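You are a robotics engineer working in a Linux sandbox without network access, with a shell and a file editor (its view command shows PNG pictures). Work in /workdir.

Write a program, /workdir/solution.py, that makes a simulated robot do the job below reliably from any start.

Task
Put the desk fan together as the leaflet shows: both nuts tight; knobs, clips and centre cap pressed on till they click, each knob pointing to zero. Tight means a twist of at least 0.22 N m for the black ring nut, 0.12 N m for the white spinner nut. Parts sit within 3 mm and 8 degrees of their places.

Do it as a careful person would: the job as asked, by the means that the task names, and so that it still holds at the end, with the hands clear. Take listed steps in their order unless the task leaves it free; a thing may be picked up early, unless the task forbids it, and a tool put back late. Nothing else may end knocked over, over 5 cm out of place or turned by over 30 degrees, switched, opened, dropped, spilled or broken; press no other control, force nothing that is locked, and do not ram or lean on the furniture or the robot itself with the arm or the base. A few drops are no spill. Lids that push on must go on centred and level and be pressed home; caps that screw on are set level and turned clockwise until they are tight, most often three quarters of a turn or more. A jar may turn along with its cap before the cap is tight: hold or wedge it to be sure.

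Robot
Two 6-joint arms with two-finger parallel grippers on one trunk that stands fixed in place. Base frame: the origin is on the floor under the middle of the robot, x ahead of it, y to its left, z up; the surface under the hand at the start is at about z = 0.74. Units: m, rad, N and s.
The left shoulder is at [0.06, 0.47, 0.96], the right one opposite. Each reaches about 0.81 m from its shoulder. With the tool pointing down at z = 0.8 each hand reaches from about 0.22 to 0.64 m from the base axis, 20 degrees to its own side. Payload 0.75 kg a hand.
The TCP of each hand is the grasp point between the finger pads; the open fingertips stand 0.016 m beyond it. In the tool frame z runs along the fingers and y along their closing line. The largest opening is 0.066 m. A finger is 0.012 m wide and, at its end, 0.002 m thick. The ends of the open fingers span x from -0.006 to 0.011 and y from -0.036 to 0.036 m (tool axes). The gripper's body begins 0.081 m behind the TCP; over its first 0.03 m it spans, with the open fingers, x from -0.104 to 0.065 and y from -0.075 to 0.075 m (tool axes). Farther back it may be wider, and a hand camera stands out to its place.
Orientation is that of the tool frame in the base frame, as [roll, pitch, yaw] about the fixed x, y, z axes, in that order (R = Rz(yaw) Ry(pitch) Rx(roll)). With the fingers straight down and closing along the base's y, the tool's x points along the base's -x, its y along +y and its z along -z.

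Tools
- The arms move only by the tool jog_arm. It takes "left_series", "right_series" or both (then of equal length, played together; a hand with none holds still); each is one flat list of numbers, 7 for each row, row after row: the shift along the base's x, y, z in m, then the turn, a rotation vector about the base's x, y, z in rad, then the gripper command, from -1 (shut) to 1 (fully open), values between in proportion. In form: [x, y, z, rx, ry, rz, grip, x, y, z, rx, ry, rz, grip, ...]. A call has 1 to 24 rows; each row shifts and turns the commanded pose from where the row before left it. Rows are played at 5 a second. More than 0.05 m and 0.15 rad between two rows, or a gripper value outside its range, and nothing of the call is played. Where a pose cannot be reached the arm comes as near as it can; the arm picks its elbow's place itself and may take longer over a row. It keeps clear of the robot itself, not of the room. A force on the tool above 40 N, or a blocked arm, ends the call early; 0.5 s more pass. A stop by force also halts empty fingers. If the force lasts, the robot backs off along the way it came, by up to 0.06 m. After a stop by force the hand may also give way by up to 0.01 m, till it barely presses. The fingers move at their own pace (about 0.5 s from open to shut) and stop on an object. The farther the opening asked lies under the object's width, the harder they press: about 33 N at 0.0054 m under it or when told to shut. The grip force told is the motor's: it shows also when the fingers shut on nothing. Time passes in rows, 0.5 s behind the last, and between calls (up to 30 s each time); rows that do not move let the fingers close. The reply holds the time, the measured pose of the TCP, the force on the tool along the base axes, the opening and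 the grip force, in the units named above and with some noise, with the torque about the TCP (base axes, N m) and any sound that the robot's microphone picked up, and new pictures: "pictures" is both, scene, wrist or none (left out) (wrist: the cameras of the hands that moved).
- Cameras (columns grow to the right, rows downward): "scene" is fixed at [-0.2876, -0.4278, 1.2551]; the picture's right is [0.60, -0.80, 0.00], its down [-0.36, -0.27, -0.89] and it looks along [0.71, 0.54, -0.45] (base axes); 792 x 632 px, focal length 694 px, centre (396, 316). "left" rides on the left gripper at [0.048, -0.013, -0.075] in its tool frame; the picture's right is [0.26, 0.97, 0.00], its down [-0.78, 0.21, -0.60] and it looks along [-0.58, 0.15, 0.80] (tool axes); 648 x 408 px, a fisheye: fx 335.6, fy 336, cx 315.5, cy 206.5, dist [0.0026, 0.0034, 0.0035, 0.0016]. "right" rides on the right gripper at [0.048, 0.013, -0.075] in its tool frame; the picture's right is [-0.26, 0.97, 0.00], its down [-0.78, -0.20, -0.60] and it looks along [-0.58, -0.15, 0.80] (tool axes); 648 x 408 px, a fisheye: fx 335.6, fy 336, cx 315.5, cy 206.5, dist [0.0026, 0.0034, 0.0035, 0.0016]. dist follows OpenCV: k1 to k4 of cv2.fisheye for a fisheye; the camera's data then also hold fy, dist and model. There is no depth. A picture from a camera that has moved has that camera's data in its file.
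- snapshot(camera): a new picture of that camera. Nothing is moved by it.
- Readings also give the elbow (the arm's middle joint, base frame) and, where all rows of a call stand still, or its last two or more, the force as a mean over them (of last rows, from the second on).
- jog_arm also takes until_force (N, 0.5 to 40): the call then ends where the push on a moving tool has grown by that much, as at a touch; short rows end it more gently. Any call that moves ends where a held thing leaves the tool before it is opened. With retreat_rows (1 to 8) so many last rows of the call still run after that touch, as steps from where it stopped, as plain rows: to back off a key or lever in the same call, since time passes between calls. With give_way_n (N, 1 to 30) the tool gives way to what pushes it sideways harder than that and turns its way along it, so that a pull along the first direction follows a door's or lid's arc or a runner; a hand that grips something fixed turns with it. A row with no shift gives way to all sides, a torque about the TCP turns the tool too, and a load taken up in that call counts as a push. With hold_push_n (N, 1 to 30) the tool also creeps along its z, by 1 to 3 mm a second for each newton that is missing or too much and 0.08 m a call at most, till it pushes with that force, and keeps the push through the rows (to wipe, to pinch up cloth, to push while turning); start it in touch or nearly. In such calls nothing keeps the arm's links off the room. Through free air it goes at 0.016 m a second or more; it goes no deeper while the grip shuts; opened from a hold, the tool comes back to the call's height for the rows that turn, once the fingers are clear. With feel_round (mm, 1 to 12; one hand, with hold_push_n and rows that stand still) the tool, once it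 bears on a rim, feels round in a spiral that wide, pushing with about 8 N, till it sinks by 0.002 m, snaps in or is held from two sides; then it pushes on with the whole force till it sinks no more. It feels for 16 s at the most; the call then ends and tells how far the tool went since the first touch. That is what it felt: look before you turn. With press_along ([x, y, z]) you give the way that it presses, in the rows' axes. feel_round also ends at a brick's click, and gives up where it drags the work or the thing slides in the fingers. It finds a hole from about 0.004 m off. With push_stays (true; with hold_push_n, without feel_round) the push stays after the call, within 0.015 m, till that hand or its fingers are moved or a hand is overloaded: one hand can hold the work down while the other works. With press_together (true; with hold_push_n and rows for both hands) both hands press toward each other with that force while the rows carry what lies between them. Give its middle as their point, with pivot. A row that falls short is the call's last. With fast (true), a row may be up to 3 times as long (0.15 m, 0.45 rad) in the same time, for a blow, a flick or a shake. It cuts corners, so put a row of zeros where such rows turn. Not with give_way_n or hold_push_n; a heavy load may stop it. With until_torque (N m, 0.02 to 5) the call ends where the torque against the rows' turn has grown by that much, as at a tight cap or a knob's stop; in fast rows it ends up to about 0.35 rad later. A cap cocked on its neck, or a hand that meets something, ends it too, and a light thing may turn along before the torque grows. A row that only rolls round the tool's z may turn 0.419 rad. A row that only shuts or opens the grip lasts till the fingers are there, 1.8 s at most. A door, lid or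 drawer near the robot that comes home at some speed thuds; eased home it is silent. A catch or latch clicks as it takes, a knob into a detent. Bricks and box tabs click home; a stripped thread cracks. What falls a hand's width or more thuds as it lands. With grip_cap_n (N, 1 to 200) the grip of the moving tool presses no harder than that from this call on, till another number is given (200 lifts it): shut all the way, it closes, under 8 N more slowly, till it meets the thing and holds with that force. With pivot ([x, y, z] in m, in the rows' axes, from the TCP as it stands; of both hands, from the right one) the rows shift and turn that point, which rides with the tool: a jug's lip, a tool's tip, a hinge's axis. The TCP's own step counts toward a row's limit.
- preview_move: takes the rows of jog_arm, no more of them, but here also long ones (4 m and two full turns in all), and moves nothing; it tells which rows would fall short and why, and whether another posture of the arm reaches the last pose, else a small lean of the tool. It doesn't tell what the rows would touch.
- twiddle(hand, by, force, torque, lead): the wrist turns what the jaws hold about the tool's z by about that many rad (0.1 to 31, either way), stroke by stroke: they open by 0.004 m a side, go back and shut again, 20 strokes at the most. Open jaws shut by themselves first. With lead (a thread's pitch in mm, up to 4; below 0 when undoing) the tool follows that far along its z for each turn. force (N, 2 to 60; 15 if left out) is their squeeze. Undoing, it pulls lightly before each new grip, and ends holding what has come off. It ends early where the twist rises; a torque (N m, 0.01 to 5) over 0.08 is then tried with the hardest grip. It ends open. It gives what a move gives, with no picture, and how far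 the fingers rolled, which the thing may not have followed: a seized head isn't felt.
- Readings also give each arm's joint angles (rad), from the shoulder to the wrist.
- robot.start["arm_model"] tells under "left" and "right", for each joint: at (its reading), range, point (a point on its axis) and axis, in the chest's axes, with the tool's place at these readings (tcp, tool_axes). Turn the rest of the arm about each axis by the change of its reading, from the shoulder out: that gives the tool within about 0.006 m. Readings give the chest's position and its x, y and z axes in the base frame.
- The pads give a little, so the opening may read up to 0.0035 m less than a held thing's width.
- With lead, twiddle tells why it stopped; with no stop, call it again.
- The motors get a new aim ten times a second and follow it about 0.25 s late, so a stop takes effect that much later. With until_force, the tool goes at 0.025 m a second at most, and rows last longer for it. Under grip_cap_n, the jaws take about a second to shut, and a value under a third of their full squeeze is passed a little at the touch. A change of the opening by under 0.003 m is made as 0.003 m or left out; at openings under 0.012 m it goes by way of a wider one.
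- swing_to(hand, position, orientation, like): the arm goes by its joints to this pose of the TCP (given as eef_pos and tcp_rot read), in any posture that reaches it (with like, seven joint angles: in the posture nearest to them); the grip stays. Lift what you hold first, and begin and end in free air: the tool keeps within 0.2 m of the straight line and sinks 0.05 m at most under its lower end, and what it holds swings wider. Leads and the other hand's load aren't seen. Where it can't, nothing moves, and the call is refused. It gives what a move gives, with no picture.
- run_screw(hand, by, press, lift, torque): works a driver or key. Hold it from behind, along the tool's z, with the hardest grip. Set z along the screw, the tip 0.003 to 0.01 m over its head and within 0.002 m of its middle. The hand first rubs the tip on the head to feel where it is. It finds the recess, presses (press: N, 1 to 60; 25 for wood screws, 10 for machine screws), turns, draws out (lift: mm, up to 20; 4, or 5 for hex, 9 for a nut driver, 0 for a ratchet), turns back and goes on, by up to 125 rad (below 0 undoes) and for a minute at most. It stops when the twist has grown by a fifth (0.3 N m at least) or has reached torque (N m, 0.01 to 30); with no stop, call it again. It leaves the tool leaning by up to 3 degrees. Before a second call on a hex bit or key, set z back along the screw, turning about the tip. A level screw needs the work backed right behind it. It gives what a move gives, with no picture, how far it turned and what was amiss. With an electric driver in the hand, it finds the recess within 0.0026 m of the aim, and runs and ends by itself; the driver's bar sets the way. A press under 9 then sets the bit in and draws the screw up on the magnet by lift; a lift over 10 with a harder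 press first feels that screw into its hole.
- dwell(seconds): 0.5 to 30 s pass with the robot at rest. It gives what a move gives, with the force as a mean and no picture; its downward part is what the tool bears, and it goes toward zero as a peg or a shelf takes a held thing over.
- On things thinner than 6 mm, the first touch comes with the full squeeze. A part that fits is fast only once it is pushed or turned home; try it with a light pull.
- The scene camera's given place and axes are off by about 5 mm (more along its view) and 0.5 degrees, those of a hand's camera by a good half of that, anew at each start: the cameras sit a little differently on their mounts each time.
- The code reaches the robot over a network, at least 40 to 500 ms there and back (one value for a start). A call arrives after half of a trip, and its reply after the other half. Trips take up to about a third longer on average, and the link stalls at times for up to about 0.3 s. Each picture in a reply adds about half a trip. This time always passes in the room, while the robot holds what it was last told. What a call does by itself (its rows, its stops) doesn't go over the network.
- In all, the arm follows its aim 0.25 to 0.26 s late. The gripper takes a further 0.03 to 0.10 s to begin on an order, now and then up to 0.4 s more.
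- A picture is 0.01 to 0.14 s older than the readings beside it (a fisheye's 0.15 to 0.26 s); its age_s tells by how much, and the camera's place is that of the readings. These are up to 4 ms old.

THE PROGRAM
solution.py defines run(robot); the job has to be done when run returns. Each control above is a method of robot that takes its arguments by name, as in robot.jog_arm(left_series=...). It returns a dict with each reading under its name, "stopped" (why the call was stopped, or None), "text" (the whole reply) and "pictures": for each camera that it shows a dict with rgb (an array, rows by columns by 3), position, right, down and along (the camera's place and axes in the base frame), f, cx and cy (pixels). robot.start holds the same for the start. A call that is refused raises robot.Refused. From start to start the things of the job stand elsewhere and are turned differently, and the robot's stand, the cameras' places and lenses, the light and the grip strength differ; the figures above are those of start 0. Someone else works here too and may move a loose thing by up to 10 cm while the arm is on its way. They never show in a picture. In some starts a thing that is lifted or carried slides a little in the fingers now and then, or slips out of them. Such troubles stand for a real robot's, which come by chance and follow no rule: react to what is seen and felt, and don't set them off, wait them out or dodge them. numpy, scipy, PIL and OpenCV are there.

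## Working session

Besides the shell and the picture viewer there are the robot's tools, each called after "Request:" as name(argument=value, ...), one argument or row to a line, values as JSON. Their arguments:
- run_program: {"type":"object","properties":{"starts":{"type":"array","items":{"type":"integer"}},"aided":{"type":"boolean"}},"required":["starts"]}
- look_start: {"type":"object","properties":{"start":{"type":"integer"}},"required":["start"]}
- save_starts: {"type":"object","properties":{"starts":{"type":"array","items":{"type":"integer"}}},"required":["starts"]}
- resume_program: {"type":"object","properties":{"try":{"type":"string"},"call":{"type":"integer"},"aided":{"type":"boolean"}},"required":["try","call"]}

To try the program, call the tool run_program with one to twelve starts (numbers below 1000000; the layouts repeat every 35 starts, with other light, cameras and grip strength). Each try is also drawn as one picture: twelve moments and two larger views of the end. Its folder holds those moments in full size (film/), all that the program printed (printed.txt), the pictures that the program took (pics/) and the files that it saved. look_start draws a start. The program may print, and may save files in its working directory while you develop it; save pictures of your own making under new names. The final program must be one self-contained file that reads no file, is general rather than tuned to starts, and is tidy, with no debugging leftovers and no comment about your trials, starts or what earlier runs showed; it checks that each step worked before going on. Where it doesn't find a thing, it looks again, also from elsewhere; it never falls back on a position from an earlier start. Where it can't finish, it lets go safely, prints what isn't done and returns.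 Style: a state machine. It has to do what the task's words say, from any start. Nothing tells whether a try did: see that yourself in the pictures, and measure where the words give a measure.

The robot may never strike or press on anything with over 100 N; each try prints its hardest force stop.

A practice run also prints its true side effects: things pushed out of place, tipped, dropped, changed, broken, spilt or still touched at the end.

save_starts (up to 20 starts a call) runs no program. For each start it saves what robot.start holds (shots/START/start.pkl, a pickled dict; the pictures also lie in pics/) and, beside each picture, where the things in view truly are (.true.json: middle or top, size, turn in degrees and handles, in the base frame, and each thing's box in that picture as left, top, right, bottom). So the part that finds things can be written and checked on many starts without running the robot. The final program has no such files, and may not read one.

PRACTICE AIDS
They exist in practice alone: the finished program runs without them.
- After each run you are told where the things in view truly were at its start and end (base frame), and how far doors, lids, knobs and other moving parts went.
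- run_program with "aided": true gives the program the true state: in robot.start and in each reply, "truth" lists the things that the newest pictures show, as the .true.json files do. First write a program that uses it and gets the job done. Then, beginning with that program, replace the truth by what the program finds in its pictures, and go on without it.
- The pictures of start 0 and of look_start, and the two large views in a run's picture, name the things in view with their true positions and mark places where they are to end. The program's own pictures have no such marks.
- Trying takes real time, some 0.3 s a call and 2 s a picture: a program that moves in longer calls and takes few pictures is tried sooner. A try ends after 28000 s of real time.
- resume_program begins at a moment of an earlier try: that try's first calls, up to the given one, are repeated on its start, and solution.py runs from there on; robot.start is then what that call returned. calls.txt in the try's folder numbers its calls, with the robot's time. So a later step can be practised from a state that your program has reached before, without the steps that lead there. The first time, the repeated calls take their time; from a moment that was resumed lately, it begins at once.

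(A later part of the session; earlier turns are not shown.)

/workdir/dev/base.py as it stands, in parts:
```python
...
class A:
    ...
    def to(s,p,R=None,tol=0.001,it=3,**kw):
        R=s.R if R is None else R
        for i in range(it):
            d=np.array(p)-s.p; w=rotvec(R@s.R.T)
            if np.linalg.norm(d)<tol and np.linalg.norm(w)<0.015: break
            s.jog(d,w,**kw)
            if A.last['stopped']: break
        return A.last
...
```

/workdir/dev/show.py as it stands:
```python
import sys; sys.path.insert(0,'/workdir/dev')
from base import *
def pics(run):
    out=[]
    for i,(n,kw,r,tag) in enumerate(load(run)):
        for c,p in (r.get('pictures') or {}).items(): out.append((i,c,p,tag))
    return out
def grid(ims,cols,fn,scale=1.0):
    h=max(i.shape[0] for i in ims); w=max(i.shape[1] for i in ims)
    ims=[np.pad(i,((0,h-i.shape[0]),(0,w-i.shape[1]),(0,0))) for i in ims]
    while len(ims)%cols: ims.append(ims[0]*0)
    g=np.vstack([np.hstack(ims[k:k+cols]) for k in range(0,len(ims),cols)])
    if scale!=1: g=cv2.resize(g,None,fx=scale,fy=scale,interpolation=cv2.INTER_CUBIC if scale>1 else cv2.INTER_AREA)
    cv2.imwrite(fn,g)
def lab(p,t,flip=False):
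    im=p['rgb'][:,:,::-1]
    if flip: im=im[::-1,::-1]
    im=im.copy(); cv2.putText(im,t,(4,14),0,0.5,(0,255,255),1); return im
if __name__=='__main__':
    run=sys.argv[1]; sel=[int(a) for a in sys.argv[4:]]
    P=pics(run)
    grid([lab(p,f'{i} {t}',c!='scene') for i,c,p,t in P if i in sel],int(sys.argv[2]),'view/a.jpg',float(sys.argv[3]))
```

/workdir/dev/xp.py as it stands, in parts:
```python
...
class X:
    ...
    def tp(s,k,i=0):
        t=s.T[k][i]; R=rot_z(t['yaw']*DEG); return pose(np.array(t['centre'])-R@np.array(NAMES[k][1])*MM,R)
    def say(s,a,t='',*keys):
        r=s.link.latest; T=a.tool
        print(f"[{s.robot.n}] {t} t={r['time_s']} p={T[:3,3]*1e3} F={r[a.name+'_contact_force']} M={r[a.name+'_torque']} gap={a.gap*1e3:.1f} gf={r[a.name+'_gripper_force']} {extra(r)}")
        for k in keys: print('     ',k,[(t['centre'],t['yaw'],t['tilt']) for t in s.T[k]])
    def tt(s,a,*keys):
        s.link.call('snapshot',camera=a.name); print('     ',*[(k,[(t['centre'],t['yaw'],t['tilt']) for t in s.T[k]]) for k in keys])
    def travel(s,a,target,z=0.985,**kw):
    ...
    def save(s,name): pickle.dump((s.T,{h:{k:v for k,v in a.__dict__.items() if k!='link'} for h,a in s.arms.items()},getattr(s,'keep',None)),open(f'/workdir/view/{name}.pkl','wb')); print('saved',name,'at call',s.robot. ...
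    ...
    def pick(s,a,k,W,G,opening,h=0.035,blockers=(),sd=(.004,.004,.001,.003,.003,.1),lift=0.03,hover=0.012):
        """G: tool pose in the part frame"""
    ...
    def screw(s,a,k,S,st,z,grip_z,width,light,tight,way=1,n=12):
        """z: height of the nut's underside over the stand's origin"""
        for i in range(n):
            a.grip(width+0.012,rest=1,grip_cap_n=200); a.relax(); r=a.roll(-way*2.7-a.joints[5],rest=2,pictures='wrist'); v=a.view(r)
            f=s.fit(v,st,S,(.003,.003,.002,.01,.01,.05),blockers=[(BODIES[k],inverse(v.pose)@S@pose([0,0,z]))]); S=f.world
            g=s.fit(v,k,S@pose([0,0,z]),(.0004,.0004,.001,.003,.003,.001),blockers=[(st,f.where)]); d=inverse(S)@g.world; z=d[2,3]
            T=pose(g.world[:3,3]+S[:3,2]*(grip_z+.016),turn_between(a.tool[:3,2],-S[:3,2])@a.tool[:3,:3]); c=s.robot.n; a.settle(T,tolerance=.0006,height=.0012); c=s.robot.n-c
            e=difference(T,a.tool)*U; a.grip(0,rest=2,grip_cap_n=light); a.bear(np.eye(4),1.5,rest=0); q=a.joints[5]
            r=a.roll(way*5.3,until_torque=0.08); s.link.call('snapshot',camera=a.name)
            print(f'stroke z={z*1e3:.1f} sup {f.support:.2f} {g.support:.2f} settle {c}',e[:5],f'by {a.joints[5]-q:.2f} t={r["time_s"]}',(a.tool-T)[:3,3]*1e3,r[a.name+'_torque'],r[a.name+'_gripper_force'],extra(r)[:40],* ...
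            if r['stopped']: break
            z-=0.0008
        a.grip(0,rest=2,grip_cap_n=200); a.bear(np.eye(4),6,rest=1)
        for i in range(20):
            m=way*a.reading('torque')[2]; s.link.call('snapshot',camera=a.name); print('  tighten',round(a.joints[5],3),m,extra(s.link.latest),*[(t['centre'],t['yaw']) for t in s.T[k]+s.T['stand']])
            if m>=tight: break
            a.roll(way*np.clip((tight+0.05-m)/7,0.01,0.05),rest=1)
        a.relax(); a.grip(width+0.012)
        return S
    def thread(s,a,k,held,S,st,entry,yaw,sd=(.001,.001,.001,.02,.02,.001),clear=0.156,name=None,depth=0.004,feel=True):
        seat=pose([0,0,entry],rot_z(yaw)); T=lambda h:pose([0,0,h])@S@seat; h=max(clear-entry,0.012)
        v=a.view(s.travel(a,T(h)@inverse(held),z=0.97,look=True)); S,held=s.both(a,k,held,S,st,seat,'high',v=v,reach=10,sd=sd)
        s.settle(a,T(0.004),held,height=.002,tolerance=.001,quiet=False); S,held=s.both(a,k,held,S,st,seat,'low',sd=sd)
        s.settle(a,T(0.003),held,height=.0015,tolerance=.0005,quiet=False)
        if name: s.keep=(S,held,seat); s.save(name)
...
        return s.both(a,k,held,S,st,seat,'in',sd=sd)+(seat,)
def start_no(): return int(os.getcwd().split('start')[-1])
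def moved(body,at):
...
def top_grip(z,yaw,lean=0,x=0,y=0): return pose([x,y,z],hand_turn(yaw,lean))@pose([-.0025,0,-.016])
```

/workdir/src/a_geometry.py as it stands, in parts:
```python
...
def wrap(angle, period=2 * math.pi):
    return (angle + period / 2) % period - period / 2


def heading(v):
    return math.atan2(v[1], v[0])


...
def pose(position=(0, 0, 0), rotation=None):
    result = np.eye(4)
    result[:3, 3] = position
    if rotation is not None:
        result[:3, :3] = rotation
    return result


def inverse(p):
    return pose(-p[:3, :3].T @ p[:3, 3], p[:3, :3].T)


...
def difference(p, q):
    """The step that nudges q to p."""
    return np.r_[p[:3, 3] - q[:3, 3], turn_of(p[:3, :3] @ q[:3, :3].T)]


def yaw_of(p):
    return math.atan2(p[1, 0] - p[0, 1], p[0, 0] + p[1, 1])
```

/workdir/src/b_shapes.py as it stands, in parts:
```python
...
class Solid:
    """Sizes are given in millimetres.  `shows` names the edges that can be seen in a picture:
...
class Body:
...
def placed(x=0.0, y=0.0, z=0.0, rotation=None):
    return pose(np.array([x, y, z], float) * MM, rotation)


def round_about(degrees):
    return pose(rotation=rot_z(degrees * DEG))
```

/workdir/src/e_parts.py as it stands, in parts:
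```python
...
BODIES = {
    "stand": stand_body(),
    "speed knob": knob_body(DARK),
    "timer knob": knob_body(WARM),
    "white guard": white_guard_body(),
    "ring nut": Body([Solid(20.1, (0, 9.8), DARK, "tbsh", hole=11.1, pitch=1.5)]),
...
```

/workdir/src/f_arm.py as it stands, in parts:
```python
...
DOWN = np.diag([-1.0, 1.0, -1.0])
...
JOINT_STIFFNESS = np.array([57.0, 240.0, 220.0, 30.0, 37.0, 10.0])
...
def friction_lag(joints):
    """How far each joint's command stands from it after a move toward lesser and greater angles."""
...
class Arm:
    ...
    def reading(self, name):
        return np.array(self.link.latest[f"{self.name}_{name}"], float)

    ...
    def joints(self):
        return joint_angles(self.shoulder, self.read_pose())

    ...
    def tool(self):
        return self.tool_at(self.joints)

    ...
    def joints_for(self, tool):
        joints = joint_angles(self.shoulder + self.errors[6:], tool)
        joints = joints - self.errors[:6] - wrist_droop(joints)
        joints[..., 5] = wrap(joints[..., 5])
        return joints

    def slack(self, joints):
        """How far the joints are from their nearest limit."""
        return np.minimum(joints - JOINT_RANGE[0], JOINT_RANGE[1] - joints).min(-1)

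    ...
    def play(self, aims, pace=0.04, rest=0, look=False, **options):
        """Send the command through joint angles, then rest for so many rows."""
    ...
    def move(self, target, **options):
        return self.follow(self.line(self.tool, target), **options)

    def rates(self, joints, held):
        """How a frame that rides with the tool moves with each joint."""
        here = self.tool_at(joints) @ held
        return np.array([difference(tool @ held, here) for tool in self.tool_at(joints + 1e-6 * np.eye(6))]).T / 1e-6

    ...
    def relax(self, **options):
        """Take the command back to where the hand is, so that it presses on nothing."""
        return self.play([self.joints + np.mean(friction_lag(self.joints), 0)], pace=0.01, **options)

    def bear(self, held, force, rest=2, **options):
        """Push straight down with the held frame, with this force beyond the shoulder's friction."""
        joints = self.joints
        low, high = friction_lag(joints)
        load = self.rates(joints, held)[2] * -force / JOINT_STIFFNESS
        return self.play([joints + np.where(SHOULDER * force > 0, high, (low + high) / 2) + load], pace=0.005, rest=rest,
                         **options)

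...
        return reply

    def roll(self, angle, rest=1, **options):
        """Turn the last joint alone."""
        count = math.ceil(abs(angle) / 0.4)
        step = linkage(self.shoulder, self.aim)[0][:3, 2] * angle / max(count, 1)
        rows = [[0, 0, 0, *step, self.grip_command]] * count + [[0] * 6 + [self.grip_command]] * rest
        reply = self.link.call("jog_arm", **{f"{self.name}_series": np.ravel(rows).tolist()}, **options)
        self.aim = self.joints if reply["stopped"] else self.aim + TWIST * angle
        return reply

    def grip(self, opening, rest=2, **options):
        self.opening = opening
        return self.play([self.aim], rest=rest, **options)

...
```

Request:
resume_program(
  try="runs/018_start24",
  call=182,
  aided=true,
)

```text
start 24: the program ran to its end; ended at 630 s after 134 calls; force stops 1, the hardest at 50 N; side effects: none; picture: runs/020_start24/film.png
truly, at the start (base frame, m): desk fan stand middle [0.477, 0.057, 0.82], turned -90.0 degrees; small white guard middle [0.554, 0.227, 0.772], turned 176.0 degrees; hub spacer middle [0.297, 0.185, 0.752], turned -97.0 degrees; small orange propeller middle [0.341, 0.354, 0.758], turned 61.0 degrees; small teal guard middle [0.478, -0.245, 0.77], turned -6.0 degrees; black speed knob middle [0.59, -0.01, 0.756], turned -152.0 degrees; red timer knob middle [0.332, -0.313, 0.756], turned -63.0 degrees; black ring nut middle [0.563, 0.362, 0.753], turned -2.0 degrees; white spinner nut middle [0.472, 0.455, 0.752], turned 17.0 degrees; rim clip middle [0.298, -0.093, 0.754], turned 169.0 degrees; rim clip middle [0.333, 0.179, 0.754], turned -149.0 degrees; rim clip middle [0.342, -0.105, 0.754], turned -62.0 degrees; rim clip middle [0.298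, -0.162, 0.754], turned -155.0 degrees; centre cap middle [0.329, -0.252, 0.755], turned 24.0 degrees; grey work board middle [0.444, 0.057, 0.744], turned -90.0 degrees
truly, at the end (base frame, m): desk fan stand middle [0.338, 0.02, 0.82], turned -87.0 degrees; small white guard middle [0.36, 0.021, 0.86], turned 95.0 degrees; hub spacer middle [0.361, 0.021, 0.857], turned -151.0 degrees; small orange propeller middle [0.341, 0.353, 0.758], turned 61.0 degrees; small teal guard middle [0.478, -0.245, 0.77], turned -6.0 degrees; black speed knob middle [0.59, -0.01, 0.756], turned -152.0 degrees; red timer knob middle [0.296, -0.014, 0.777], turned -85.0 degrees; black ring nut middle [0.36, 0.021, 0.846], turned -39.0 degrees; white spinner nut middle [0.472, 0.456, 0.752], turned 15.0 degrees; rim clip middle [0.298, -0.094, 0.754], turned 169.0 degrees; rim clip middle [0.333, 0.179, 0.754], turned -149.0 degrees; rim clip middle [0.342, -0.105, 0.754], turned -62.0 degrees; rim clip middle [0.298, -0.163, 0.754], turned -155.0 degrees; centre cap middle [0.33, -0.252, 0.755], turned 24.0 degrees; grey work board middle [0.445, 0.057, 0.744], turned -90.0 degrees; leaflet middle [0.786, -0.012, 0.873], turned -82.0 degrees
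.338, 0.018, 0.82], -89.0)
stroke z=94.2 sup 0.58 0.75 settle 7 [-0.81 -0.41 -0.17 -0.13  0.06] by 1.04 t=548.7 [ 0.61  0.23 -0.46] [0.06, 0.13, -0.26] 8.2 stopped in row 4 (left hand): the torque ([0.36, 0.018, 0.846], -39.0) ([0.338, 0.018, 0.82], -89.0)
  tighten -1.663 -0.21  ([0.36, 0.018, 0.846], -39.0) ([0.338, 0.018, 0.82], -89.0)
  tighten -1.665 0.16  ([0.36, 0.018, 0.846], -39.0) ([0.338, 0.018, 0.82], -89.0)
  tighten -1.646 0.32  ([0.36, 0.018, 0.846], -40.0) ([0.338, 0.018, 0.82], -89.0)
  tighten -1.632 0.32  ([0.36, 0.018, 0.846], -40.0) ([0.338, 0.018, 0.82], -89.0)
  tighten -1.623 0.34  ([0.36, 0.018, 0.846], -41.0) ([0.338, 0.018, 0.82], -89.0)
saved r4 at call 105
  refit spacer [ 2.91  1.74  0.04  0.   -0.02 -0.  ] 0.82 143
   settle 7 [ 0.03 -0.01 -1.03  0.18  0.04  0.02]
   settle 2 [ 0.29 -0.45  0.02  0.03 -0.11  0.12]
[117] shut t=584.3 p=[302.95 186.27 765.32] F=[-5.3, 5.7, 4.3] M=[-0.2, -0.13, 0.06] gap=14.8 gf=31.1 
  inhand [ 0.91  0.54 -2.38  1.16 -0.87  0.02] 0.8 96 held [ 3.06  0.13 15.1 ]
      ('spacer', [([0.297, 0.185, 0.782], -98.0, 3)])
   high dS [ 0.4  -2.04 -0.06 -0.25 -0.32  0.67] 0.63 650 part-seat [ 1.83  1.78 16.93  0.28 -0.29 -0.64] 0.73 96 [([0.361, 0.019, 0.913], -149.0, 1)]
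   settle 3 [-0.69 -0.68 -0.4  -0.1   0.26  0.03]
   low dS [ 0.35  0.18 -0.2   0.08 -0.16  1.88] 0.66 617 part-seat [ 0.81  0.75  4.59 -0.14  0.03 -1.91] 0.71 96 [([0.36, 0.018, 0.9], -149.0, 1)]
   settle 3 [-0.04  0.2   1.2   0.08  0.17  0.04]
saved s1 at call 127
[128] feel t=621.6 p=[362.19  18.11 869.52] F=[4.1, -12.4, 7.4] M=[0.09, 0.21, -0.04] gap=14.8 gf=30.8 the left tool went since the first touch: [0.0008, 0.0036, -0.0001]
[  1.48   3.84 -37.12  -0.57   0.25  -1.81]
   in dS [ 1.9   2.66 -0.58  1.43 -0.34 -0.14] 0.27 540 part-seat [  0.62   5.01 -36.48  -2.26   0.5   -1.68] 0.55 59 [([0.361, 0.021, 0.859], -149.0, 1)]
[130] down t=624.7 p=[362.18  18.15 869.51] F=[-1.4, 1.9, 3.2] M=[-0.19, 0.04, 0.01] gap=14.8 gf=30.6 stopped in row 9 (left hand): the force on the tool passed its limit at 50 N (the readings are from after the stop); the commanded pose is now the measured one
[ 0.56  3.35  0.97 -4.06 -0.06 -3.23]
      ('spacer', [([0.361, 0.021, 0.859], -150.0, 1)]) ('stand', [([0.338, 0.02, 0.82], -87.0, 0)])
[134] up t=629.8 p=[365.84  12.04 945.02] F=[-0.1, -1.6, -4.2] M=[-0.19, -0.12, 0.0] gap=27.7 gf=0.1 
      spacer [([0.361, 0.021, 0.857], -151.0, 0)]
      stand [([0.338, 0.02, 0.82], -87.0, 0)]
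saved s2 at call 134
```

```bash
cd /workdir; head -c 3300 runs/020_start24/printed.txt
```

```text
stroke z=98.7 sup 0.64 0.77 settle 7 [ 0.04  0.32 -1.38 -0.13 -0.24] by 5.29 t=391.8 [ 0.51 -1.26 -3.89] [-0.18, -0.23, 0.04] 4.9  ([0.36, 0.017, 0.851], 19.0) ([0.338, 0.017, 0.82], -89.0)
stroke z=98.1 sup 0.61 0.77 settle 4 [-0.14  0.21  0.13  0.2   0.1 ] by 5.28 t=414.9 [-0.86 -0.22 -1.23] [-0.03, -0.02, 0.03] 8.0  ([0.36, 0.018, 0.85], 79.0) ([0.338, 0.018, 0.82], -89.0)
stroke z=97.4 sup 0.63 0.83 settle 7 [-0.75 -0.43 -2.17  0.11  0.26] by 5.30 t=442.0 [-1.06 -0.33  0.21] [0.06, 0.18, 0.08] 7.8  ([0.36, 0.018, 0.85], 138.0) ([0.338, 0.018, 0.82], -89.0)
stroke z=96.6 sup 0.63 0.81 settle 3 [ 0.48 -0.25  0.77 -0.32 -0.05] by 5.29 t=462.8 [-1.2  -0.34 -3.7 ] [-0.18, -0.12, 0.04] 7.2  ([0.36, 0.018, 0.849], -161.0) ([0.338, 0.018, 0.82], -89.0)
stroke z=95.9 sup 0.63 0.76 settle 4 [ 0.12 -0.16  1.09 -0.14  0.02] by 5.29 t=486.2 [-1.02 -0.14 -1.39] [0.06, -0.05, 0.04] 7.6  ([0.36, 0.018, 0.848], -102.0) ([0.338, 0.018, 0.82], -89.0)
stroke z=95.6 sup 0.62 0.71 settle 0 [-0.49 -0.23  0.43 -0.44  0.31] by 5.29 t=503.5 [-0.03 -0.45 -2.36] [0.19, 0.07, 0.06] 7.4  ([0.36, 0.018, 0.847], -42.0) ([0.338, 0.018, 0.82], -89.0)
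stroke z=94.8 sup 0.63 0.72 settle 3 [-0.39 -0.15  0.19 -0.89  0.25] by 5.29 t=524.8 [ 0.85 -1.14 -1.8 ] [0.23, 0.11, 0.01] 7.8  ([0.36, 0.018, 0.847], 18.0) ([0.338, 0.018, 0.82], -89.0)
stroke z=94.2 sup 0.58 0.75 settle 7 [-0.81 -0.41 -0.17 -0.13  0.06] by 1.04 t=548.7 [ 0.61  0.23 -0.46] [0.06, 0.13, -0.26] 8.2 stopped in row 4 (left hand): the torque ([0.36, 0.018, 0.846], -39.0) ([0.338, 0.018, 0.82], -89.0)
  tighten -1.663 -0.21  ([0.36, 0.018, 0.846], -39.0) ([0.338, 0.018, 0.82], -89.0)
  tighten -1.665 0.16  ([0.36, 0.018, 0.846], -39.0) ([0.338, 0.018, 0.82], -89.0)
  tighten -1.646 0.32  ([0.36, 0.018, 0.846], -40.0) ([0.338, 0.018, 0.82], -89.0)
  tighten -1.632 0.32  ([0.36, 0.018, 0.846], -40.0) ([0.338, 0.018, 0.82], -89.0)
  tighten -1.623 0.34  ([0.36, 0.018, 0.846], -41.0) ([0.338, 0.018, 0.82], -89.0)
saved r4 at call 105
  refit spacer [ 2.91  1.74  0.04  0.   -0.02 -0.  ] 0.82 143
   settle 7 [ 0.03 -0.01 -1.03  0.18  0.04  0.02]
   settle 2 [ 0.29 -0.45  0.02  0.03 -0.11  0.12]
[117] shut t=584.3 p=[302.95 186.27 765.32] F=[-5.3, 5.7, 4.3] M=[-0.2, -0.13, 0.06] gap=14.8 gf=31.1 
  inhand [ 0.91  0.54 -2.38  1.16 -0.87  0.02] 0.8 96 held [ 3.06  0.13 15.1 ]
      ('spacer', [([0.297, 0.185, 0.782], -98.0, 3)])
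   high dS [ 0.4  -2.04 -0.06 -0.25 -0.32  0.67] 0.63 650 part-seat [ 1.83  1.78 16.93  0.28 -0.29 -0.64] 0.73 96 [([0.361, 0.019, 0.913], -149.0, 1)]
   settle 3 [-0.69 -0.68 -0.4  -0.1   0.26  0.03]
   low dS [ 0.35  0.18 -0.2   0.08 -0.16  1.88] 0.66 617 part-seat [ 0.81  0.75  4.59 -0.14  0.03 -1.91] 0.71 96 [([0.36, 0.018, 0.9], -149.0, 1)]
   settle 3 [-0.04  0.2   1.2   0.08  0.17  0.04]
saved s1 at call 127
[128] feel t=621.6 p=[362.19  18.11 869.52] F=[4.1, -12.4, 7.4] M=[0.09, 0.21, -0.04] gap=14.8 gf=30.8 the left tool went since the first touch: [0.0008, 0.0036, -0.0001]
[  1.48   3.84 -37.12  -0.57   0.25  -1.81]
   in dS [ 1.9   2.66 -0.58  1.43 -0.34 -0.14] 0.27 540 part-seat [  0.62   5.01 -36.48  -2.26   0.5   -1.68] 0.55 59 [([0.361, 0.021, 0.859], -149.0, 1)]
[130] down t=624.7 p=[362.18  18.15 869.51] F=[-1.4, 1.9, 3.2] M=[-0.19, 0.04, 0.01] gap=14.8 gf=30.6 stopped in row 9 
```

```bash
cd /workdir; python - <<'E'
s=open('src/f_arm.py').read()
s=s.replace('''    def roll(self''','''    def feel(self, held, push=4, width=3):
        """Feel round for the hole.  The command creeps meanwhile; the load tells where to."""
        reply = self.play([self.aim], rest=1, hold_push_n=push, feel_round=width, press_along=[0, 0, -1])
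        if not reply["stopped"]:
            load = self.rates(self.joints, held)[:3].T @ -self.reading("contact_force") / JOINT_STIFFNESS
            self.aim = self.joints + np.mean(friction_lag(self.joints), 0) + load
        return reply

    def roll(self''')
open('src/f_arm.py','w').write(s)
s=open('dev/xp.py').read()
s=s.replace('''        a.play([a.aim],rest=1,hold_push_n=4,feel_round=3); s.say(a,'feel'); print(difference(a.tool@held,T(0))*U)
''','''        a.move(T(-depth)@inverse(held),free=False,rest=1,pace=.003); e=difference(a.tool@held,T(0))*U; s.say(a,'plain'); print(e)
        if e[2]>-depth*500 and feel:
            a.feel(held); s.say(a,'feel'); print(difference(a.tool@held,T(0))*U)
''').replace("clear=0.156,name=None","clear=0.156,name=None,depth=0.004,feel=True")
open('dev/xp.py','w').write(s)
E
tail -1 runs/020_start24/calls.txt
cat > solution.py <<'E'
import sys; sys.path.insert(0,'/workdir/dev')
from xp import *
def run(robot):
    x=X(robot); x.load('s2',True); a=x.arms['left']; S=x.tp('stand'); S[2,3]=0.748
    st=BODIES['stand']+moved(BODIES['white guard'],placed(0,0,87.8))+moved(BODIES['ring nut'],placed(0,0,93.1))+moved(BODIES['spacer'],placed(0,0,105))
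    k='propeller'; W=x.tp(k); W[2,3]=0.748; az=heading(W[:3,3]-a.shoulder); yaw=wrap(az-yaw_of(W)+30*DEG,60*DEG); 
    G=max((top_grip(0.0135,(-30+60*i)*DEG) for i in range(6)),key=lambda G:a.slack(a.joints_for(W@G))-abs(a.joints_for(W@G)[5])*.1)
    held=x.pick(a,k,W,G,0.044); x.tt(a,k)
    yaw=heading(S[:3,3]-a.shoulder)-yaw_of(G@pose(rotation=DOWN))-yaw_of(S)
    S,held,seat=x.thread(a,k,held,S,st,0.144,yaw,name='p1',sd=(.001,.001,.001,.02,.02,.02))
    for z in(0.134,0.124,0.1133):
        seat[2,3]=z; a.move(S@seat@inverse(held),free=False,rest=1,pace=.005); x.say(a,'down'); e=difference(a.tool@held,S@seat)*U; print(e); x.tt(a,k,'stand')
        if e[2]>5: break
    a.relax(); a.grip(0.042); a.move(pose([0,0,.05])@a.tool,rest=2,look=True); x.say(a,'up',k,'stand','spacer'); x.keep=(S,None,None); x.save('p2')
    st=st+moved(Body(BODIES[k].solids[:1]),placed(0,0,113.3))
    k='spinner nut'; t=x.T[k][0]; print(t); W=pose(np.array(t['centre'])-[0,0,.007]); az=heading(W[:3,3]-a.shoulder)
    held=x.pick(a,k,W,top_grip(0.004,az)@pose([.0025,0,0]),0.04,sd=(.004,.004,.002,.2,.2,.001)); x.tt(a,k); x.keep=(S,held,None); x.save('n1')
E
```

```text
316 629.8 s jog_arm
```

Request:
resume_program(
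  try="runs/020_start24",
  call=316,
  aided=true,
)

```text
start 24: the program ran to its end; ended at 693 s after 37 calls; force stops 1, the hardest at 50 N; side effects: df spinner is still touched; picture: runs/021_start24/film.png
truly, at the start (base frame, m): desk fan stand middle [0.477, 0.057, 0.82], turned -90.0 degrees; small white guard middle [0.554, 0.227, 0.772], turned 176.0 degrees; hub spacer middle [0.297, 0.185, 0.752], turned -97.0 degrees; small orange propeller middle [0.341, 0.354, 0.758], turned 61.0 degrees; small teal guard middle [0.478, -0.245, 0.77], turned -6.0 degrees; black speed knob middle [0.59, -0.01, 0.756], turned -152.0 degrees; red timer knob middle [0.332, -0.313, 0.756], turned -63.0 degrees; black ring nut middle [0.563, 0.362, 0.753], turned -2.0 degrees; white spinner nut middle [0.472, 0.455, 0.752], turned 17.0 degrees; rim clip middle [0.298, -0.093, 0.754], turned 169.0 degrees; rim clip middle [0.333, 0.179, 0.754], turned -149.0 degrees; rim clip middle [0.342, -0.105, 0.754], turned -62.0 degrees; rim clip middle [0.298, -0.162, 0.754], turned -155.0 degrees; centre cap middle [0.329, -0.252, 0.755], turned 24.0 degrees; grey work board middle [0.444, 0.057, 0.744], turned -90.0 degrees
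truly, at the end (base frame, m): desk fan stand middle [0.338, 0.02, 0.82], turned -87.0 degrees; small white guard middle [0.36, 0.021, 0.86], turned 95.0 degrees; small orange propeller middle [0.365, 0.024, 0.872], turned 35.0 degrees; small teal guard middle [0.478, -0.245, 0.77], turned -6.0 degrees; black speed knob middle [0.59, -0.01, 0.756], turned -152.0 degrees; red timer knob middle [0.296, -0.014, 0.777], turned -85.0 degrees; black ring nut middle [0.36, 0.021, 0.846], turned -39.0 degrees; white spinner nut middle [0.471, 0.457, 0.783], turned 15.0 degrees; rim clip middle [0.298, -0.094, 0.754], turned 169.0 degrees; rim clip middle [0.333, 0.179, 0.754], turned -149.0 degrees; rim clip middle [0.342, -0.105, 0.754], turned -62.0 degrees; rim clip middle [0.298, -0.163, 0.754], turned -155.0 degrees; centre cap middle [0.329, -0.252, 0.755], turned 24.0 degrees; purple plug middle [0.543, 0.541, 0.746], turned 90.0 degrees; red plug middle [0.543, 0.583, 0.746], turned 90.0 degrees; white plug middle [0.543, 0.625, 0.746], turned 90.0 degrees
=641.9 p=[346.13 347.31 778.61] F=[-1.0, 0.9, 7.0] M=[0.03, -0.22, 0.0] gap=28.9 gf=30.8 
  inhand [ 1.7   0.04 -0.76  0.6   0.28  0.05] 0.68 180 held [ 4.4  -0.04 29.88]
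      ('propeller', [([0.342, 0.353, 0.788], 61.0, 1)])
   high dS [ 0.19 -0.1  -0.38  0.19  0.05  1.71] 0.24 638 part-seat [-2.6   0.86 22.76 -1.16 -0.72 -1.73] 0.73 180 [([0.362, 0.025, 0.925], 33.0, 1)]
   settle 3 [-0.67  0.16  1.43  0.02 -0.13  0.01]
   low dS [ 0.21  0.4   0.09  0.23 -0.14  0.16] 0.27 598 part-seat [ 0.69  0.11  2.69 -0.36  0.55 -0.25] 0.76 180 [([0.366, 0.024, 0.905], 35.0, 0)]
   settle 7 [-0.16 -1.    3.31 -0.18  0.03 -0.13]
saved p1 at call 19
[20] plain t=666.5 p=[362.33  17.2  916.56] F=[1.7, -2.3, 3.7] M=[0.14, 0.02, -0.01] gap=28.9 gf=31.1 
[-0.22  1.02 -4.73  0.21  0.13  0.11]
   in dS [ 0.13  0.76 -0.03  0.26 -0.09  0.1 ] 0.31 575 part-seat [ 0.07  0.78 -4.95 -0.03 -0.16  0.04] 0.73 180 [([0.365, 0.024, 0.898], 35.0, 1)]
[22] down t=668.7 p=[362.62  16.79 911.75] F=[0.7, -1.0, 3.0] M=[0.19, 0.05, 0.02] gap=28.9 gf=31.2 
[ 0.33  0.26  0.24 -0.03 -0.15  0.02]
      ('propeller', [([0.365, 0.025, 0.893], 35.0, 1)]) ('stand', [([0.338, 0.02, 0.82], -87.0, 0)])
[24] down t=671.0 p=[362.63  17.17 901.02] F=[0.8, -2.0, 4.3] M=[0.19, 0.12, -0.02] gap=28.9 gf=31.4 
[ 0.23  0.51 -0.49 -0.05 -0.02  0.08]
      ('propeller', [([0.365, 0.024, 0.882], 35.0, 1)]) ('stand', [([0.338, 0.02, 0.82], -87.0, 0)])
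[26] down t=673.1 p=[362.41  17.14 891.1 ] F=[0.4, -1.0, 3.3] M=[0.16, 0.11, 0.02] gap=28.9 gf=31.5 
[ 0.    0.44  0.3   0.1  -0.04 -0.03]
      ('propeller', [([0.365, 0.024, 0.872], 35.0, 1)]) ('stand', [([0.338, 0.02, 0.82], -87.0, 0)])
[30] up t=678.1 p=[362.    17.58 944.39] F=[0.8, -1.1, -4.3] M=[-0.21, -0.1, -0.02] gap=41.8 gf=0.0 
      propeller [([0.365, 0.024, 0.872], 35.0, 0)]
      stand [([0.338, 0.02, 0.82], -87.0, 0)]
      spacer [([0.361, 0.021, 0.857], -151.0, 0)]
saved p2 at call 30
{'name': 'white spinner nut', 'centre': [0.472, 0.456, 0.752], 'size': [0.024, 0.024, 0.015], 'yaw': 15.0, 'tilt': 27, 'foot_top_z': [0.739, 0.765]}
  refit spinner nut [ 5.95 -1.95  0.5  -8.71 -9.37  0.04] 0.77 68
   settle 1 [ 0.1   0.35  1.45 -0.01 -0.12 -0.05]
   settle 0 [ 0.67 -0.    0.66  0.09 -0.02  0.06]
[35] shut t=690.2 p=[473.54 454.84 764.26] F=[2.6, -1.2, 7.3] M=[-0.27, 0.25, 0.02] gap=25.5 gf=30.5 
  inhand [-1.35  0.31  0.15 -0.13 -0.02 -0.04] 0.43 54 held [-2.13  0.28 19.62]
      ('spinner nut', [([0.471, 0.457, 0.783], 15.0, 30)])
saved n1 at call 37
```

```bash
cd /workdir; head -c 1500 runs/021_start24/printed.txt; python - <<'E'
import sys; sys.path.insert(0,'dev')
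from show import *
P=pics('runs/021_start24'); print([(i,c) for i,c,p,t in P])
E
```

```text
  refit propeller [3.5  1.31 0.28 0.02 0.   0.91] 0.83 224
   settle 2 [-0.05 -0.44 -2.03  0.02  0.01 -0.08]
   settle 0 [-0.32  0.05 -1.13 -0.07 -0.19 -0.22]
[5] shut t=641.9 p=[346.13 347.31 778.61] F=[-1.0, 0.9, 7.0] M=[0.03, -0.22, 0.0] gap=28.9 gf=30.8 
  inhand [ 1.7   0.04 -0.76  0.6   0.28  0.05] 0.68 180 held [ 4.4  -0.04 29.88]
      ('propeller', [([0.342, 0.353, 0.788], 61.0, 1)])
   high dS [ 0.19 -0.1  -0.38  0.19  0.05  1.71] 0.24 638 part-seat [-2.6   0.86 22.76 -1.16 -0.72 -1.73] 0.73 180 [([0.362, 0.025, 0.925], 33.0, 1)]
   settle 3 [-0.67  0.16  1.43  0.02 -0.13  0.01]
   low dS [ 0.21  0.4   0.09  0.23 -0.14  0.16] 0.27 598 part-seat [ 0.69  0.11  2.69 -0.36  0.55 -0.25] 0.76 180 [([0.366, 0.024, 0.905], 35.0, 0)]
   settle 7 [-0.16 -1.    3.31 -0.18  0.03 -0.13]
saved p1 at call 19
[20] plain t=666.5 p=[362.33  17.2  916.56] F=[1.7, -2.3, 3.7] M=[0.14, 0.02, -0.01] gap=28.9 gf=31.1 
[-0.22  1.02 -4.73  0.21  0.13  0.11]
   in dS [ 0.13  0.76 -0.03  0.26 -0.09  0.1 ] 0.31 575 part-seat [ 0.07  0.78 -4.95 -0.03 -0.16  0.04] 0.73 180 [([0.365, 0.024, 0.898], 35.0, 1)]
[22] down t=668.7 p=[362.62  16.79 911.75] F=[0.7, -1.0, 3.0] M=[0.19, 0.05, 0.02] gap=28.9 gf=31.2 
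[ 0.33  0.26  0.24 -0.03 -0.15  0.02]
      ('propeller', [([0.365, 0.025, 0.893], 35.0, 1)]) ('stand', [([0.338, 0.02, 0.82], -87.0, 0)])
[24] down t=671.0 p=[362.63  17.17 901.02] F=[0.8, -2.0, 4.3] M=[0.19, 0.12, -0.02] gap=28.9 gf=31.4 
[ 0.23  0.51 -0.49 -0.05 -0.02  0.08]
      ('propelle[(0, 'left'), (1, 'left'), (5, 'left'), (6, 'left'), (7, 'left'), (8, 'left'), (12, 'left'), (21, 'left'), (23, 'left'), (25, 'left'), (27, 'left'), (30, 'left'), (32, 'left'), (35, 'left'), (36, 'left'), (37, 'left')]
```

```bash
cd /workdir; python dev/show.py runs/021_start24 2 1.1 12 30 32 37
```

```text
(no output)
```

View /workdir/view/a.jpg

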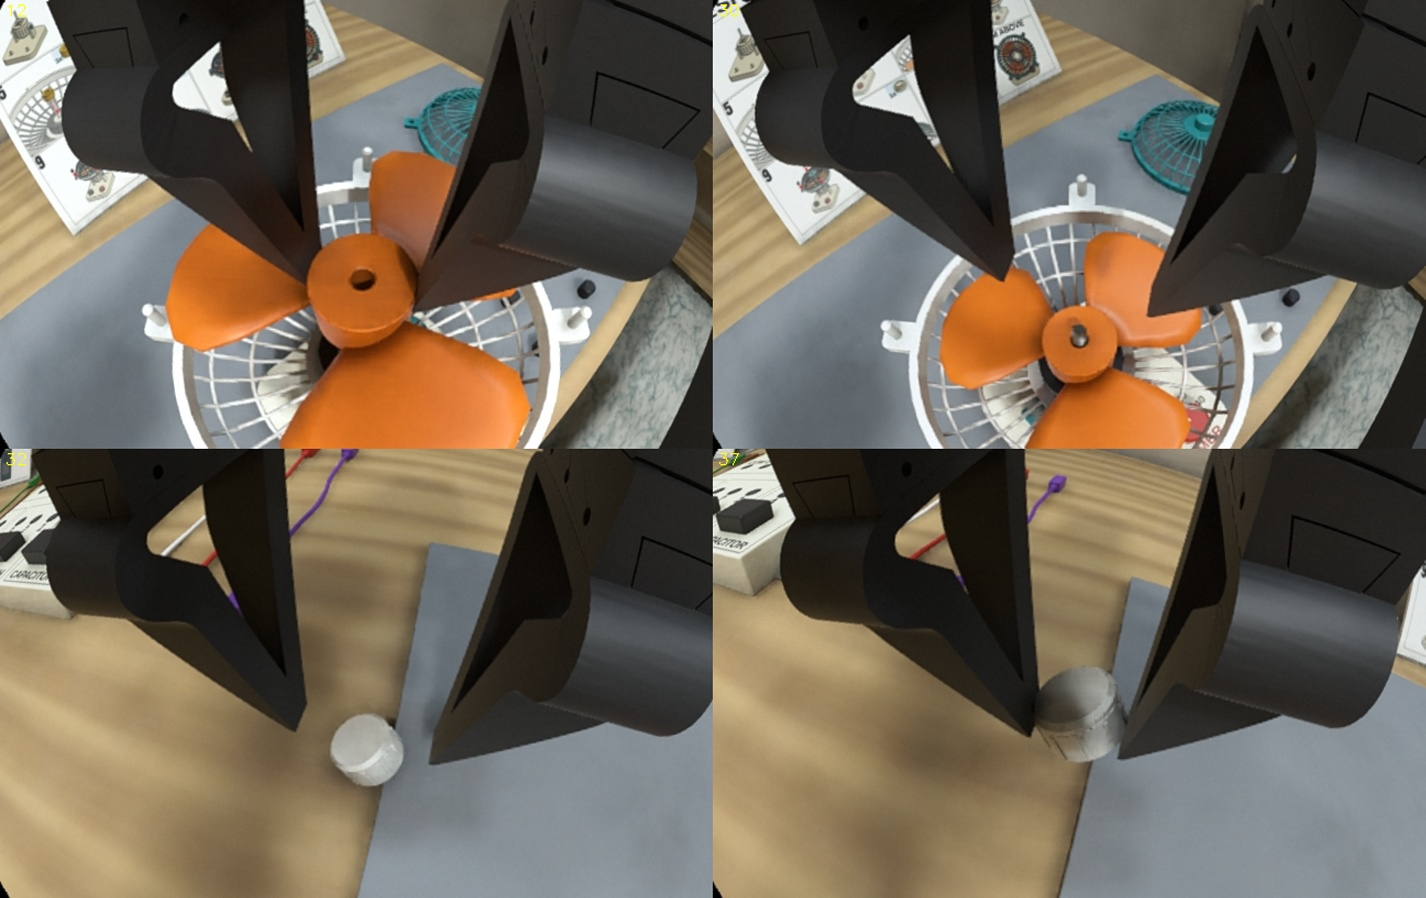

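```bash
cd /workdir; cat > solution.py <<'E'
import sys; sys.path.insert(0,'/workdir/dev')
from xp import *
def run(robot):
    x=X(robot); x.load('n1'); a=x.arms['left']; S,held,_=x.keep; k='spinner nut'
    st=Body(moved(BODIES['white guard'],placed(0,0,87.8)@round_about(2)).solids)+moved(Body(BODIES['propeller'].solids[:1]+[Solid(62,(4,16),shows='')]),placed(0,0,114))+Body(BODIES['stand'].solids[5:6])
    T=a.tool.copy(); T[:3,3]=[.42,.33,.748+.0135+.0126]; x.travel(a,pose([0,0,.02])@T,z=.81); a.move(T,rest=1,free=False,pace=.005); x.tt(a,k); a.grip(.04); x.tt(a,k); a.move(pose([0,0,.04])@T)
    W=pose([*x.tp(k)[:2,3],.748]); az=heading(W[:3,3]-a.shoulder)
    held=x.pick(a,k,W,top_grip(0.004,az)@pose([.0025,0,0]),0.04,sd=(.004,.004,.001,.003,.003,.001)); x.tt(a,k)
    S,held,seat=x.thread(a,k,held,S,st,0.144,heading(S[:3,3]-a.shoulder)-az-yaw_of(S),name='n2',depth=.006); x.keep=(S,held,seat); x.save('n3')
    z=(inverse(S)@a.tool@held)[2,3]
    S=x.screw(a,k,S,st,z,0.004,0.024,8,0.2,n=9); x.tt(a,k,'propeller')
    a.move(pose([0,0,.05])@a.tool,rest=2,look=True); x.keep=(S,None,None); x.save('n4')
E
```

```text
(no output)
```

Request:
resume_program(
  try="runs/021_start24",
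  call=353,
  aided=true,
)

```text
start 24: the program ran to its end; ended at 815 s after 90 calls; force stops 0; side effects: none; picture: runs/022_start24/film.png
truly, at the start (base frame, m): desk fan stand middle [0.477, 0.057, 0.82], turned -90.0 degrees; small white guard middle [0.554, 0.227, 0.772], turned 176.0 degrees; hub spacer middle [0.297, 0.185, 0.752], turned -97.0 degrees; small orange propeller middle [0.341, 0.354, 0.758], turned 61.0 degrees; small teal guard middle [0.478, -0.245, 0.77], turned -6.0 degrees; black speed knob middle [0.59, -0.01, 0.756], turned -152.0 degrees; red timer knob middle [0.332, -0.313, 0.756], turned -63.0 degrees; black ring nut middle [0.563, 0.362, 0.753], turned -2.0 degrees; white spinner nut middle [0.472, 0.455, 0.752], turned 17.0 degrees; rim clip middle [0.298, -0.093, 0.754], turned 169.0 degrees; rim clip middle [0.333, 0.179, 0.754], turned -149.0 degrees; rim clip middle [0.342, -0.105, 0.754], turned -62.0 degrees; rim clip middle [0.298, -0.162, 0.754], turned -155.0 degrees; centre cap middle [0.329, -0.252, 0.755], turned 24.0 degrees; grey work board middle [0.444, 0.057, 0.744], turned -90.0 degrees
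truly, at the end (base frame, m): desk fan stand middle [0.342, 0.026, 0.82], turned -83.0 degrees; small white guard middle [0.363, 0.028, 0.86], turned 99.0 degrees; small orange propeller middle [0.368, 0.032, 0.872], turned 38.0 degrees; small teal guard middle [0.478, -0.245, 0.77], turned -6.0 degrees; black speed knob middle [0.59, -0.01, 0.756], turned -152.0 degrees; red timer knob middle [0.302, -0.012, 0.777], turned -80.0 degrees; black ring nut middle [0.363, 0.028, 0.846], turned -34.0 degrees; white spinner nut middle [0.363, 0.028, 0.897], turned -45.0 degrees; rim clip middle [0.298, -0.094, 0.754], turned 169.0 degrees; rim clip middle [0.333, 0.178, 0.754], turned -149.0 degrees; rim clip middle [0.342, -0.105, 0.754], turned -62.0 degrees; rim clip middle [0.298, -0.163, 0.754], turned -155.0 degrees; centre cap middle [0.329, -0.252, 0.755], turned 24.0 degrees; grey work board middle [0.445, 0.057, 0.744], turned -90.0 degrees; leaflet middle [0.786, -0.012, 0.873], turned -82.0 degrees
1.5] M=[0.25, 0.19, -0.03] gap=22.8 gf=30.9 
[ 0.56 -0.59 -1.79 -0.31 -0.18  0.06]
[29] feel t=750.5 p=[362.8   27.59 908.8 ] F=[1.6, 1.8, 14.9] M=[0.33, 0.24, -0.01] gap=22.8 gf=31.1 the left tool went since the first touch: [0.0015, 0.0079, -0.0001]
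[ 2.93  6.73 -2.2  -1.42 -1.1   0.57]
   in dS [-0.54  0.01 -3.51  0.06 -0.05  1.29] 0.24 184 part-seat [ 3.35  7.36  1.34 -1.32 -1.17 -0.73] 0.8 37 [([0.362, 0.029, 0.897], -22.0, 0)]
saved n3 at call 30
stroke z=145.9 sup 0.25 0.21 settle 7 [-0.14  0.42  1.61 -0.08 -0.09] by 1.55 t=773.9 [-12.48  -7.71   0.24] [-0.06, -0.02, -0.01] 0.1 stopped in row 6 (left hand): the held t ([0.363, 0.028, 0.897], -31.0) ([0.341, 0.025, 0.82], -83.0)
  tighten -1.171 -0.03  ([0.363, 0.028, 0.897], -31.0) ([0.341, 0.025, 0.82], -83.0)
  tighten -1.131 0.04  ([0.363, 0.028, 0.897], -31.0) ([0.341, 0.025, 0.82], -83.0)
  tighten -1.105 -0.02  ([0.363, 0.028, 0.897], -31.0) ([0.341, 0.025, 0.82], -83.0)
  tighten -1.07 0.02  ([0.363, 0.028, 0.897], -31.0) ([0.341, 0.025, 0.82], -83.0)
  tighten -1.032 0.01  ([0.363, 0.028, 0.897], -31.0) ([0.341, 0.026, 0.82], -83.0)
  tighten -1.0 0.05  ([0.363, 0.028, 0.897], -31.0) ([0.341, 0.026, 0.82], -83.0)
  tighten -0.97 0.0  ([0.363, 0.028, 0.897], -31.0) ([0.341, 0.026, 0.82], -83.0)
  tighten -0.931 0.03  ([0.363, 0.028, 0.897], -31.0) ([0.341, 0.026, 0.82], -83.0)
  tighten -0.902 0.01  ([0.363, 0.028, 0.897], -31.0) ([0.341, 0.026, 0.82], -83.0)
  tighten -0.862 0.0  ([0.363, 0.028, 0.897], -31.0) ([0.341, 0.026, 0.82], -83.0)
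  tighten -0.838 0.01  ([0.363, 0.028, 0.897], -31.0) ([0.341, 0.026, 0.82], -83.0)
  tighten -0.799 -0.02  ([0.363, 0.028, 0.897], -31.0) ([0.341, 0.026, 0.82], -83.0)
  tighten -0.757 0.01  ([0.363, 0.028, 0.897], -31.0) ([0.341, 0.026, 0.82], -83.0)
  tighten -0.719 0.02  ([0.363, 0.028, 0.897], -31.0) ([0.341, 0.026, 0.82], -83.0)
  tighten -0.694 0.02  ([0.363, 0.028, 0.897], -31.0) ([0.341, 0.026, 0.82], -83.0)
  tighten -0.655 0.05  ([0.363, 0.028, 0.897], -31.0) ([0.341, 0.026, 0.82], -83.0)
  tighten -0.629 0.02  ([0.363, 0.028, 0.897], -31.0) ([0.341, 0.026, 0.82], -83.0)
  tighten -0.591 -0.01  ([0.363, 0.028, 0.897], -31.0) ([0.341, 0.026, 0.82], -83.0)
  tighten -0.557 0.0  ([0.363, 0.028, 0.897], -31.0) ([0.341, 0.026, 0.82], -83.0)
  tighten -0.518 0.01  ([0.363, 0.028, 0.897], -31.0) ([0.341, 0.026, 0.82], -83.0)
      ('spinner nut', [([0.363, 0.028, 0.897], -45.0, 0)]) ('propeller', [([0.368, 0.032, 0.872], 38.0, 0)])
saved n4 at call 90
```

```bash
cd /workdir; head -c 3000 runs/022_start24/printed.txt
```

```text
      ('spinner nut', [([0.421, 0.329, 0.764], 15.0, 30)])
      ('spinner nut', [([0.421, 0.324, 0.755], 15.0, 0)])
  refit spinner nut [ 4.58  0.33 -0.37 -0.01 -0.01 -0.  ] 0.85 68
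   settle 3 [-0.02  0.44 -0.64 -0.15 -0.15  0.15]
   settle 0 [-0.01  0.56 -0.82 -0.03 -0.13 -0.15]
[12] shut t=714.1 p=[425.49 324.27 768.16] F=[0.6, 0.9, 5.3] M=[0.0, 0.17, 0.0] gap=22.8 gf=31.3 
  inhand [ 0.04 -0.38 -1.08 -0.04  0.08 -0.  ] 0.59 38 held [ 0.21  0.14 19.74]
      ('spinner nut', [([0.423, 0.324, 0.788], 15.0, 0)])
   high dS [-0.24 -0.51 -0.04 -0.16  0.12 -2.11] 0.8 225 part-seat [-3.27  1.52 10.78  0.59 -0.37  2.03] 0.71 38 [([0.357, 0.022, 0.91], -20.0, 1)]
   settle 4 [ 0.31 -0.94  0.09 -0.38 -0.61 -0.27]
   low dS [ 0.32 -0.15  0.1  -0.21 -0.15 -0.01] 0.81 210 part-seat [-0.4   0.65  4.32  0.77  0.65  0.28] 0.72 38 [([0.36, 0.022, 0.903], -22.0, 1)]
   settle 7 [ 0.57  0.34  1.43 -0.31 -0.21 -0.  ]
saved n2 at call 27
[28] plain t=740.5 p=[360.74  19.91 909.21] F=[9.7, -12.9, 1.5] M=[0.25, 0.19, -0.03] gap=22.8 gf=30.9 
[ 0.56 -0.59 -1.79 -0.31 -0.18  0.06]
[29] feel t=750.5 p=[362.8   27.59 908.8 ] F=[1.6, 1.8, 14.9] M=[0.33, 0.24, -0.01] gap=22.8 gf=31.1 the left tool went since the first touch: [0.0015, 0.0079, -0.0001]
[ 2.93  6.73 -2.2  -1.42 -1.1   0.57]
   in dS [-0.54  0.01 -3.51  0.06 -0.05  1.29] 0.24 184 part-seat [ 3.35  7.36  1.34 -1.32 -1.17 -0.73] 0.8 37 [([0.362, 0.029, 0.897], -22.0, 0)]
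saved n3 at call 30
stroke z=145.9 sup 0.25 0.21 settle 7 [-0.14  0.42  1.61 -0.08 -0.09] by 1.55 t=773.9 [-12.48  -7.71   0.24] [-0.06, -0.02, -0.01] 0.1 stopped in row 6 (left hand): the held t ([0.363, 0.028, 0.897], -31.0) ([0.341, 0.025, 0.82], -83.0)
  tighten -1.171 -0.03  ([0.363, 0.028, 0.897], -31.0) ([0.341, 0.025, 0.82], -83.0)
  tighten -1.131 0.04  ([0.363, 0.028, 0.897], -31.0) ([0.341, 0.025, 0.82], -83.0)
  tighten -1.105 -0.02  ([0.363, 0.028, 0.897], -31.0) ([0.341, 0.025, 0.82], -83.0)
  tighten -1.07 0.02  ([0.363, 0.028, 0.897], -31.0) ([0.341, 0.025, 0.82], -83.0)
  tighten -1.032 0.01  ([0.363, 0.028, 0.897], -31.0) ([0.341, 0.026, 0.82], -83.0)
  tighten -1.0 0.05  ([0.363, 0.028, 0.897], -31.0) ([0.341, 0.026, 0.82], -83.0)
  tighten -0.97 0.0  ([0.363, 0.028, 0.897], -31.0) ([0.341, 0.026, 0.82], -83.0)
  tighten -0.931 0.03  ([0.363, 0.028, 0.897], -31.0) ([0.341, 0.026, 0.82], -83.0)
  tighten -0.902 0.01  ([0.363, 0.028, 0.897], -31.0) ([0.341, 0.026, 0.82], -83.0)
  tighten -0.862 0.0  ([0.363, 0.028, 0.897], -31.0) ([0.341, 0.026, 0.82], -83.0)
  tighten -0.838 0.01  ([0.363, 0.028, 0.897], -31.0) ([0.341, 0.026, 0.82], -83.0)
  tighten -0.799 -0.02  ([0.363, 0.028, 0.897], -31.0) ([0.341, 0.026, 0.82], -83.0)
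  tighten -0.757 0.01  ([0.363, 0.028, 0.897], -31.0) ([0.341, 0.026, 0.82], -83.0)
  tighten -0.719 0.02  ([0.363, 0.028, 0.897], -31.0) ([0.341, 0.026, 0.82], -83.0)
  tighten -0.694 0.02  ([0.363, 0.028, 0.897], -31.0) ([0.341, 0.026, 0.82], -83.0)
  tighten -0.655 0.05  ([0.363, 0.028, 0.897], -31.0) (
```

```bash
cd /workdir; cat > solution.py <<'E'
import sys; sys.path.insert(0,'/workdir/dev')
from xp import *
def run(robot):
    x=X(robot); x.load('n2'); a=x.arms['left']; S,held,seat=x.keep; k='spinner nut'
    st=Body(moved(BODIES['white guard'],placed(0,0,87.8)@round_about(2)).solids)+moved(Body(BODIES['propeller'].solids[:1]+[Solid(62,(4,16),shows='')]),placed(0,0,114))
    T=lambda h:pose([0,0,h])@S@seat
    a.move(T(-.003)@inverse(held),free=False,rest=1,pace=.003); a.bear(held,2); print(difference(a.tool@held,T(0))*U); x.tt(a,k)
    a.grip(0,rest=2,grip_cap_n=8); a.roll(2.6-a.joints[5],until_torque=.08); x.say(a,'first'); x.tt(a,k,'stand','propeller')
    z=a.tool[2,3]; a.move(pose([0,0,.004])@a.tool,free=False,rest=2); x.say(a,f'pull {(a.tool[2,3]-z)*1e3:.1f}'); a.relax(); x.tt(a,k,'stand')
    S=x.screw(a,k,S,st,.141,0.004,0.024,6,0.19,n=14); x.tt(a,k,'propeller')
    a.move(pose([0,0,.05])@a.tool,rest=2,look=True); x.keep=(S,None,None); x.save('n4')
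E
sed -i 's/for i in range(20):/for i in range(8):/' dev/xp.py
```

```text
(no output)
```

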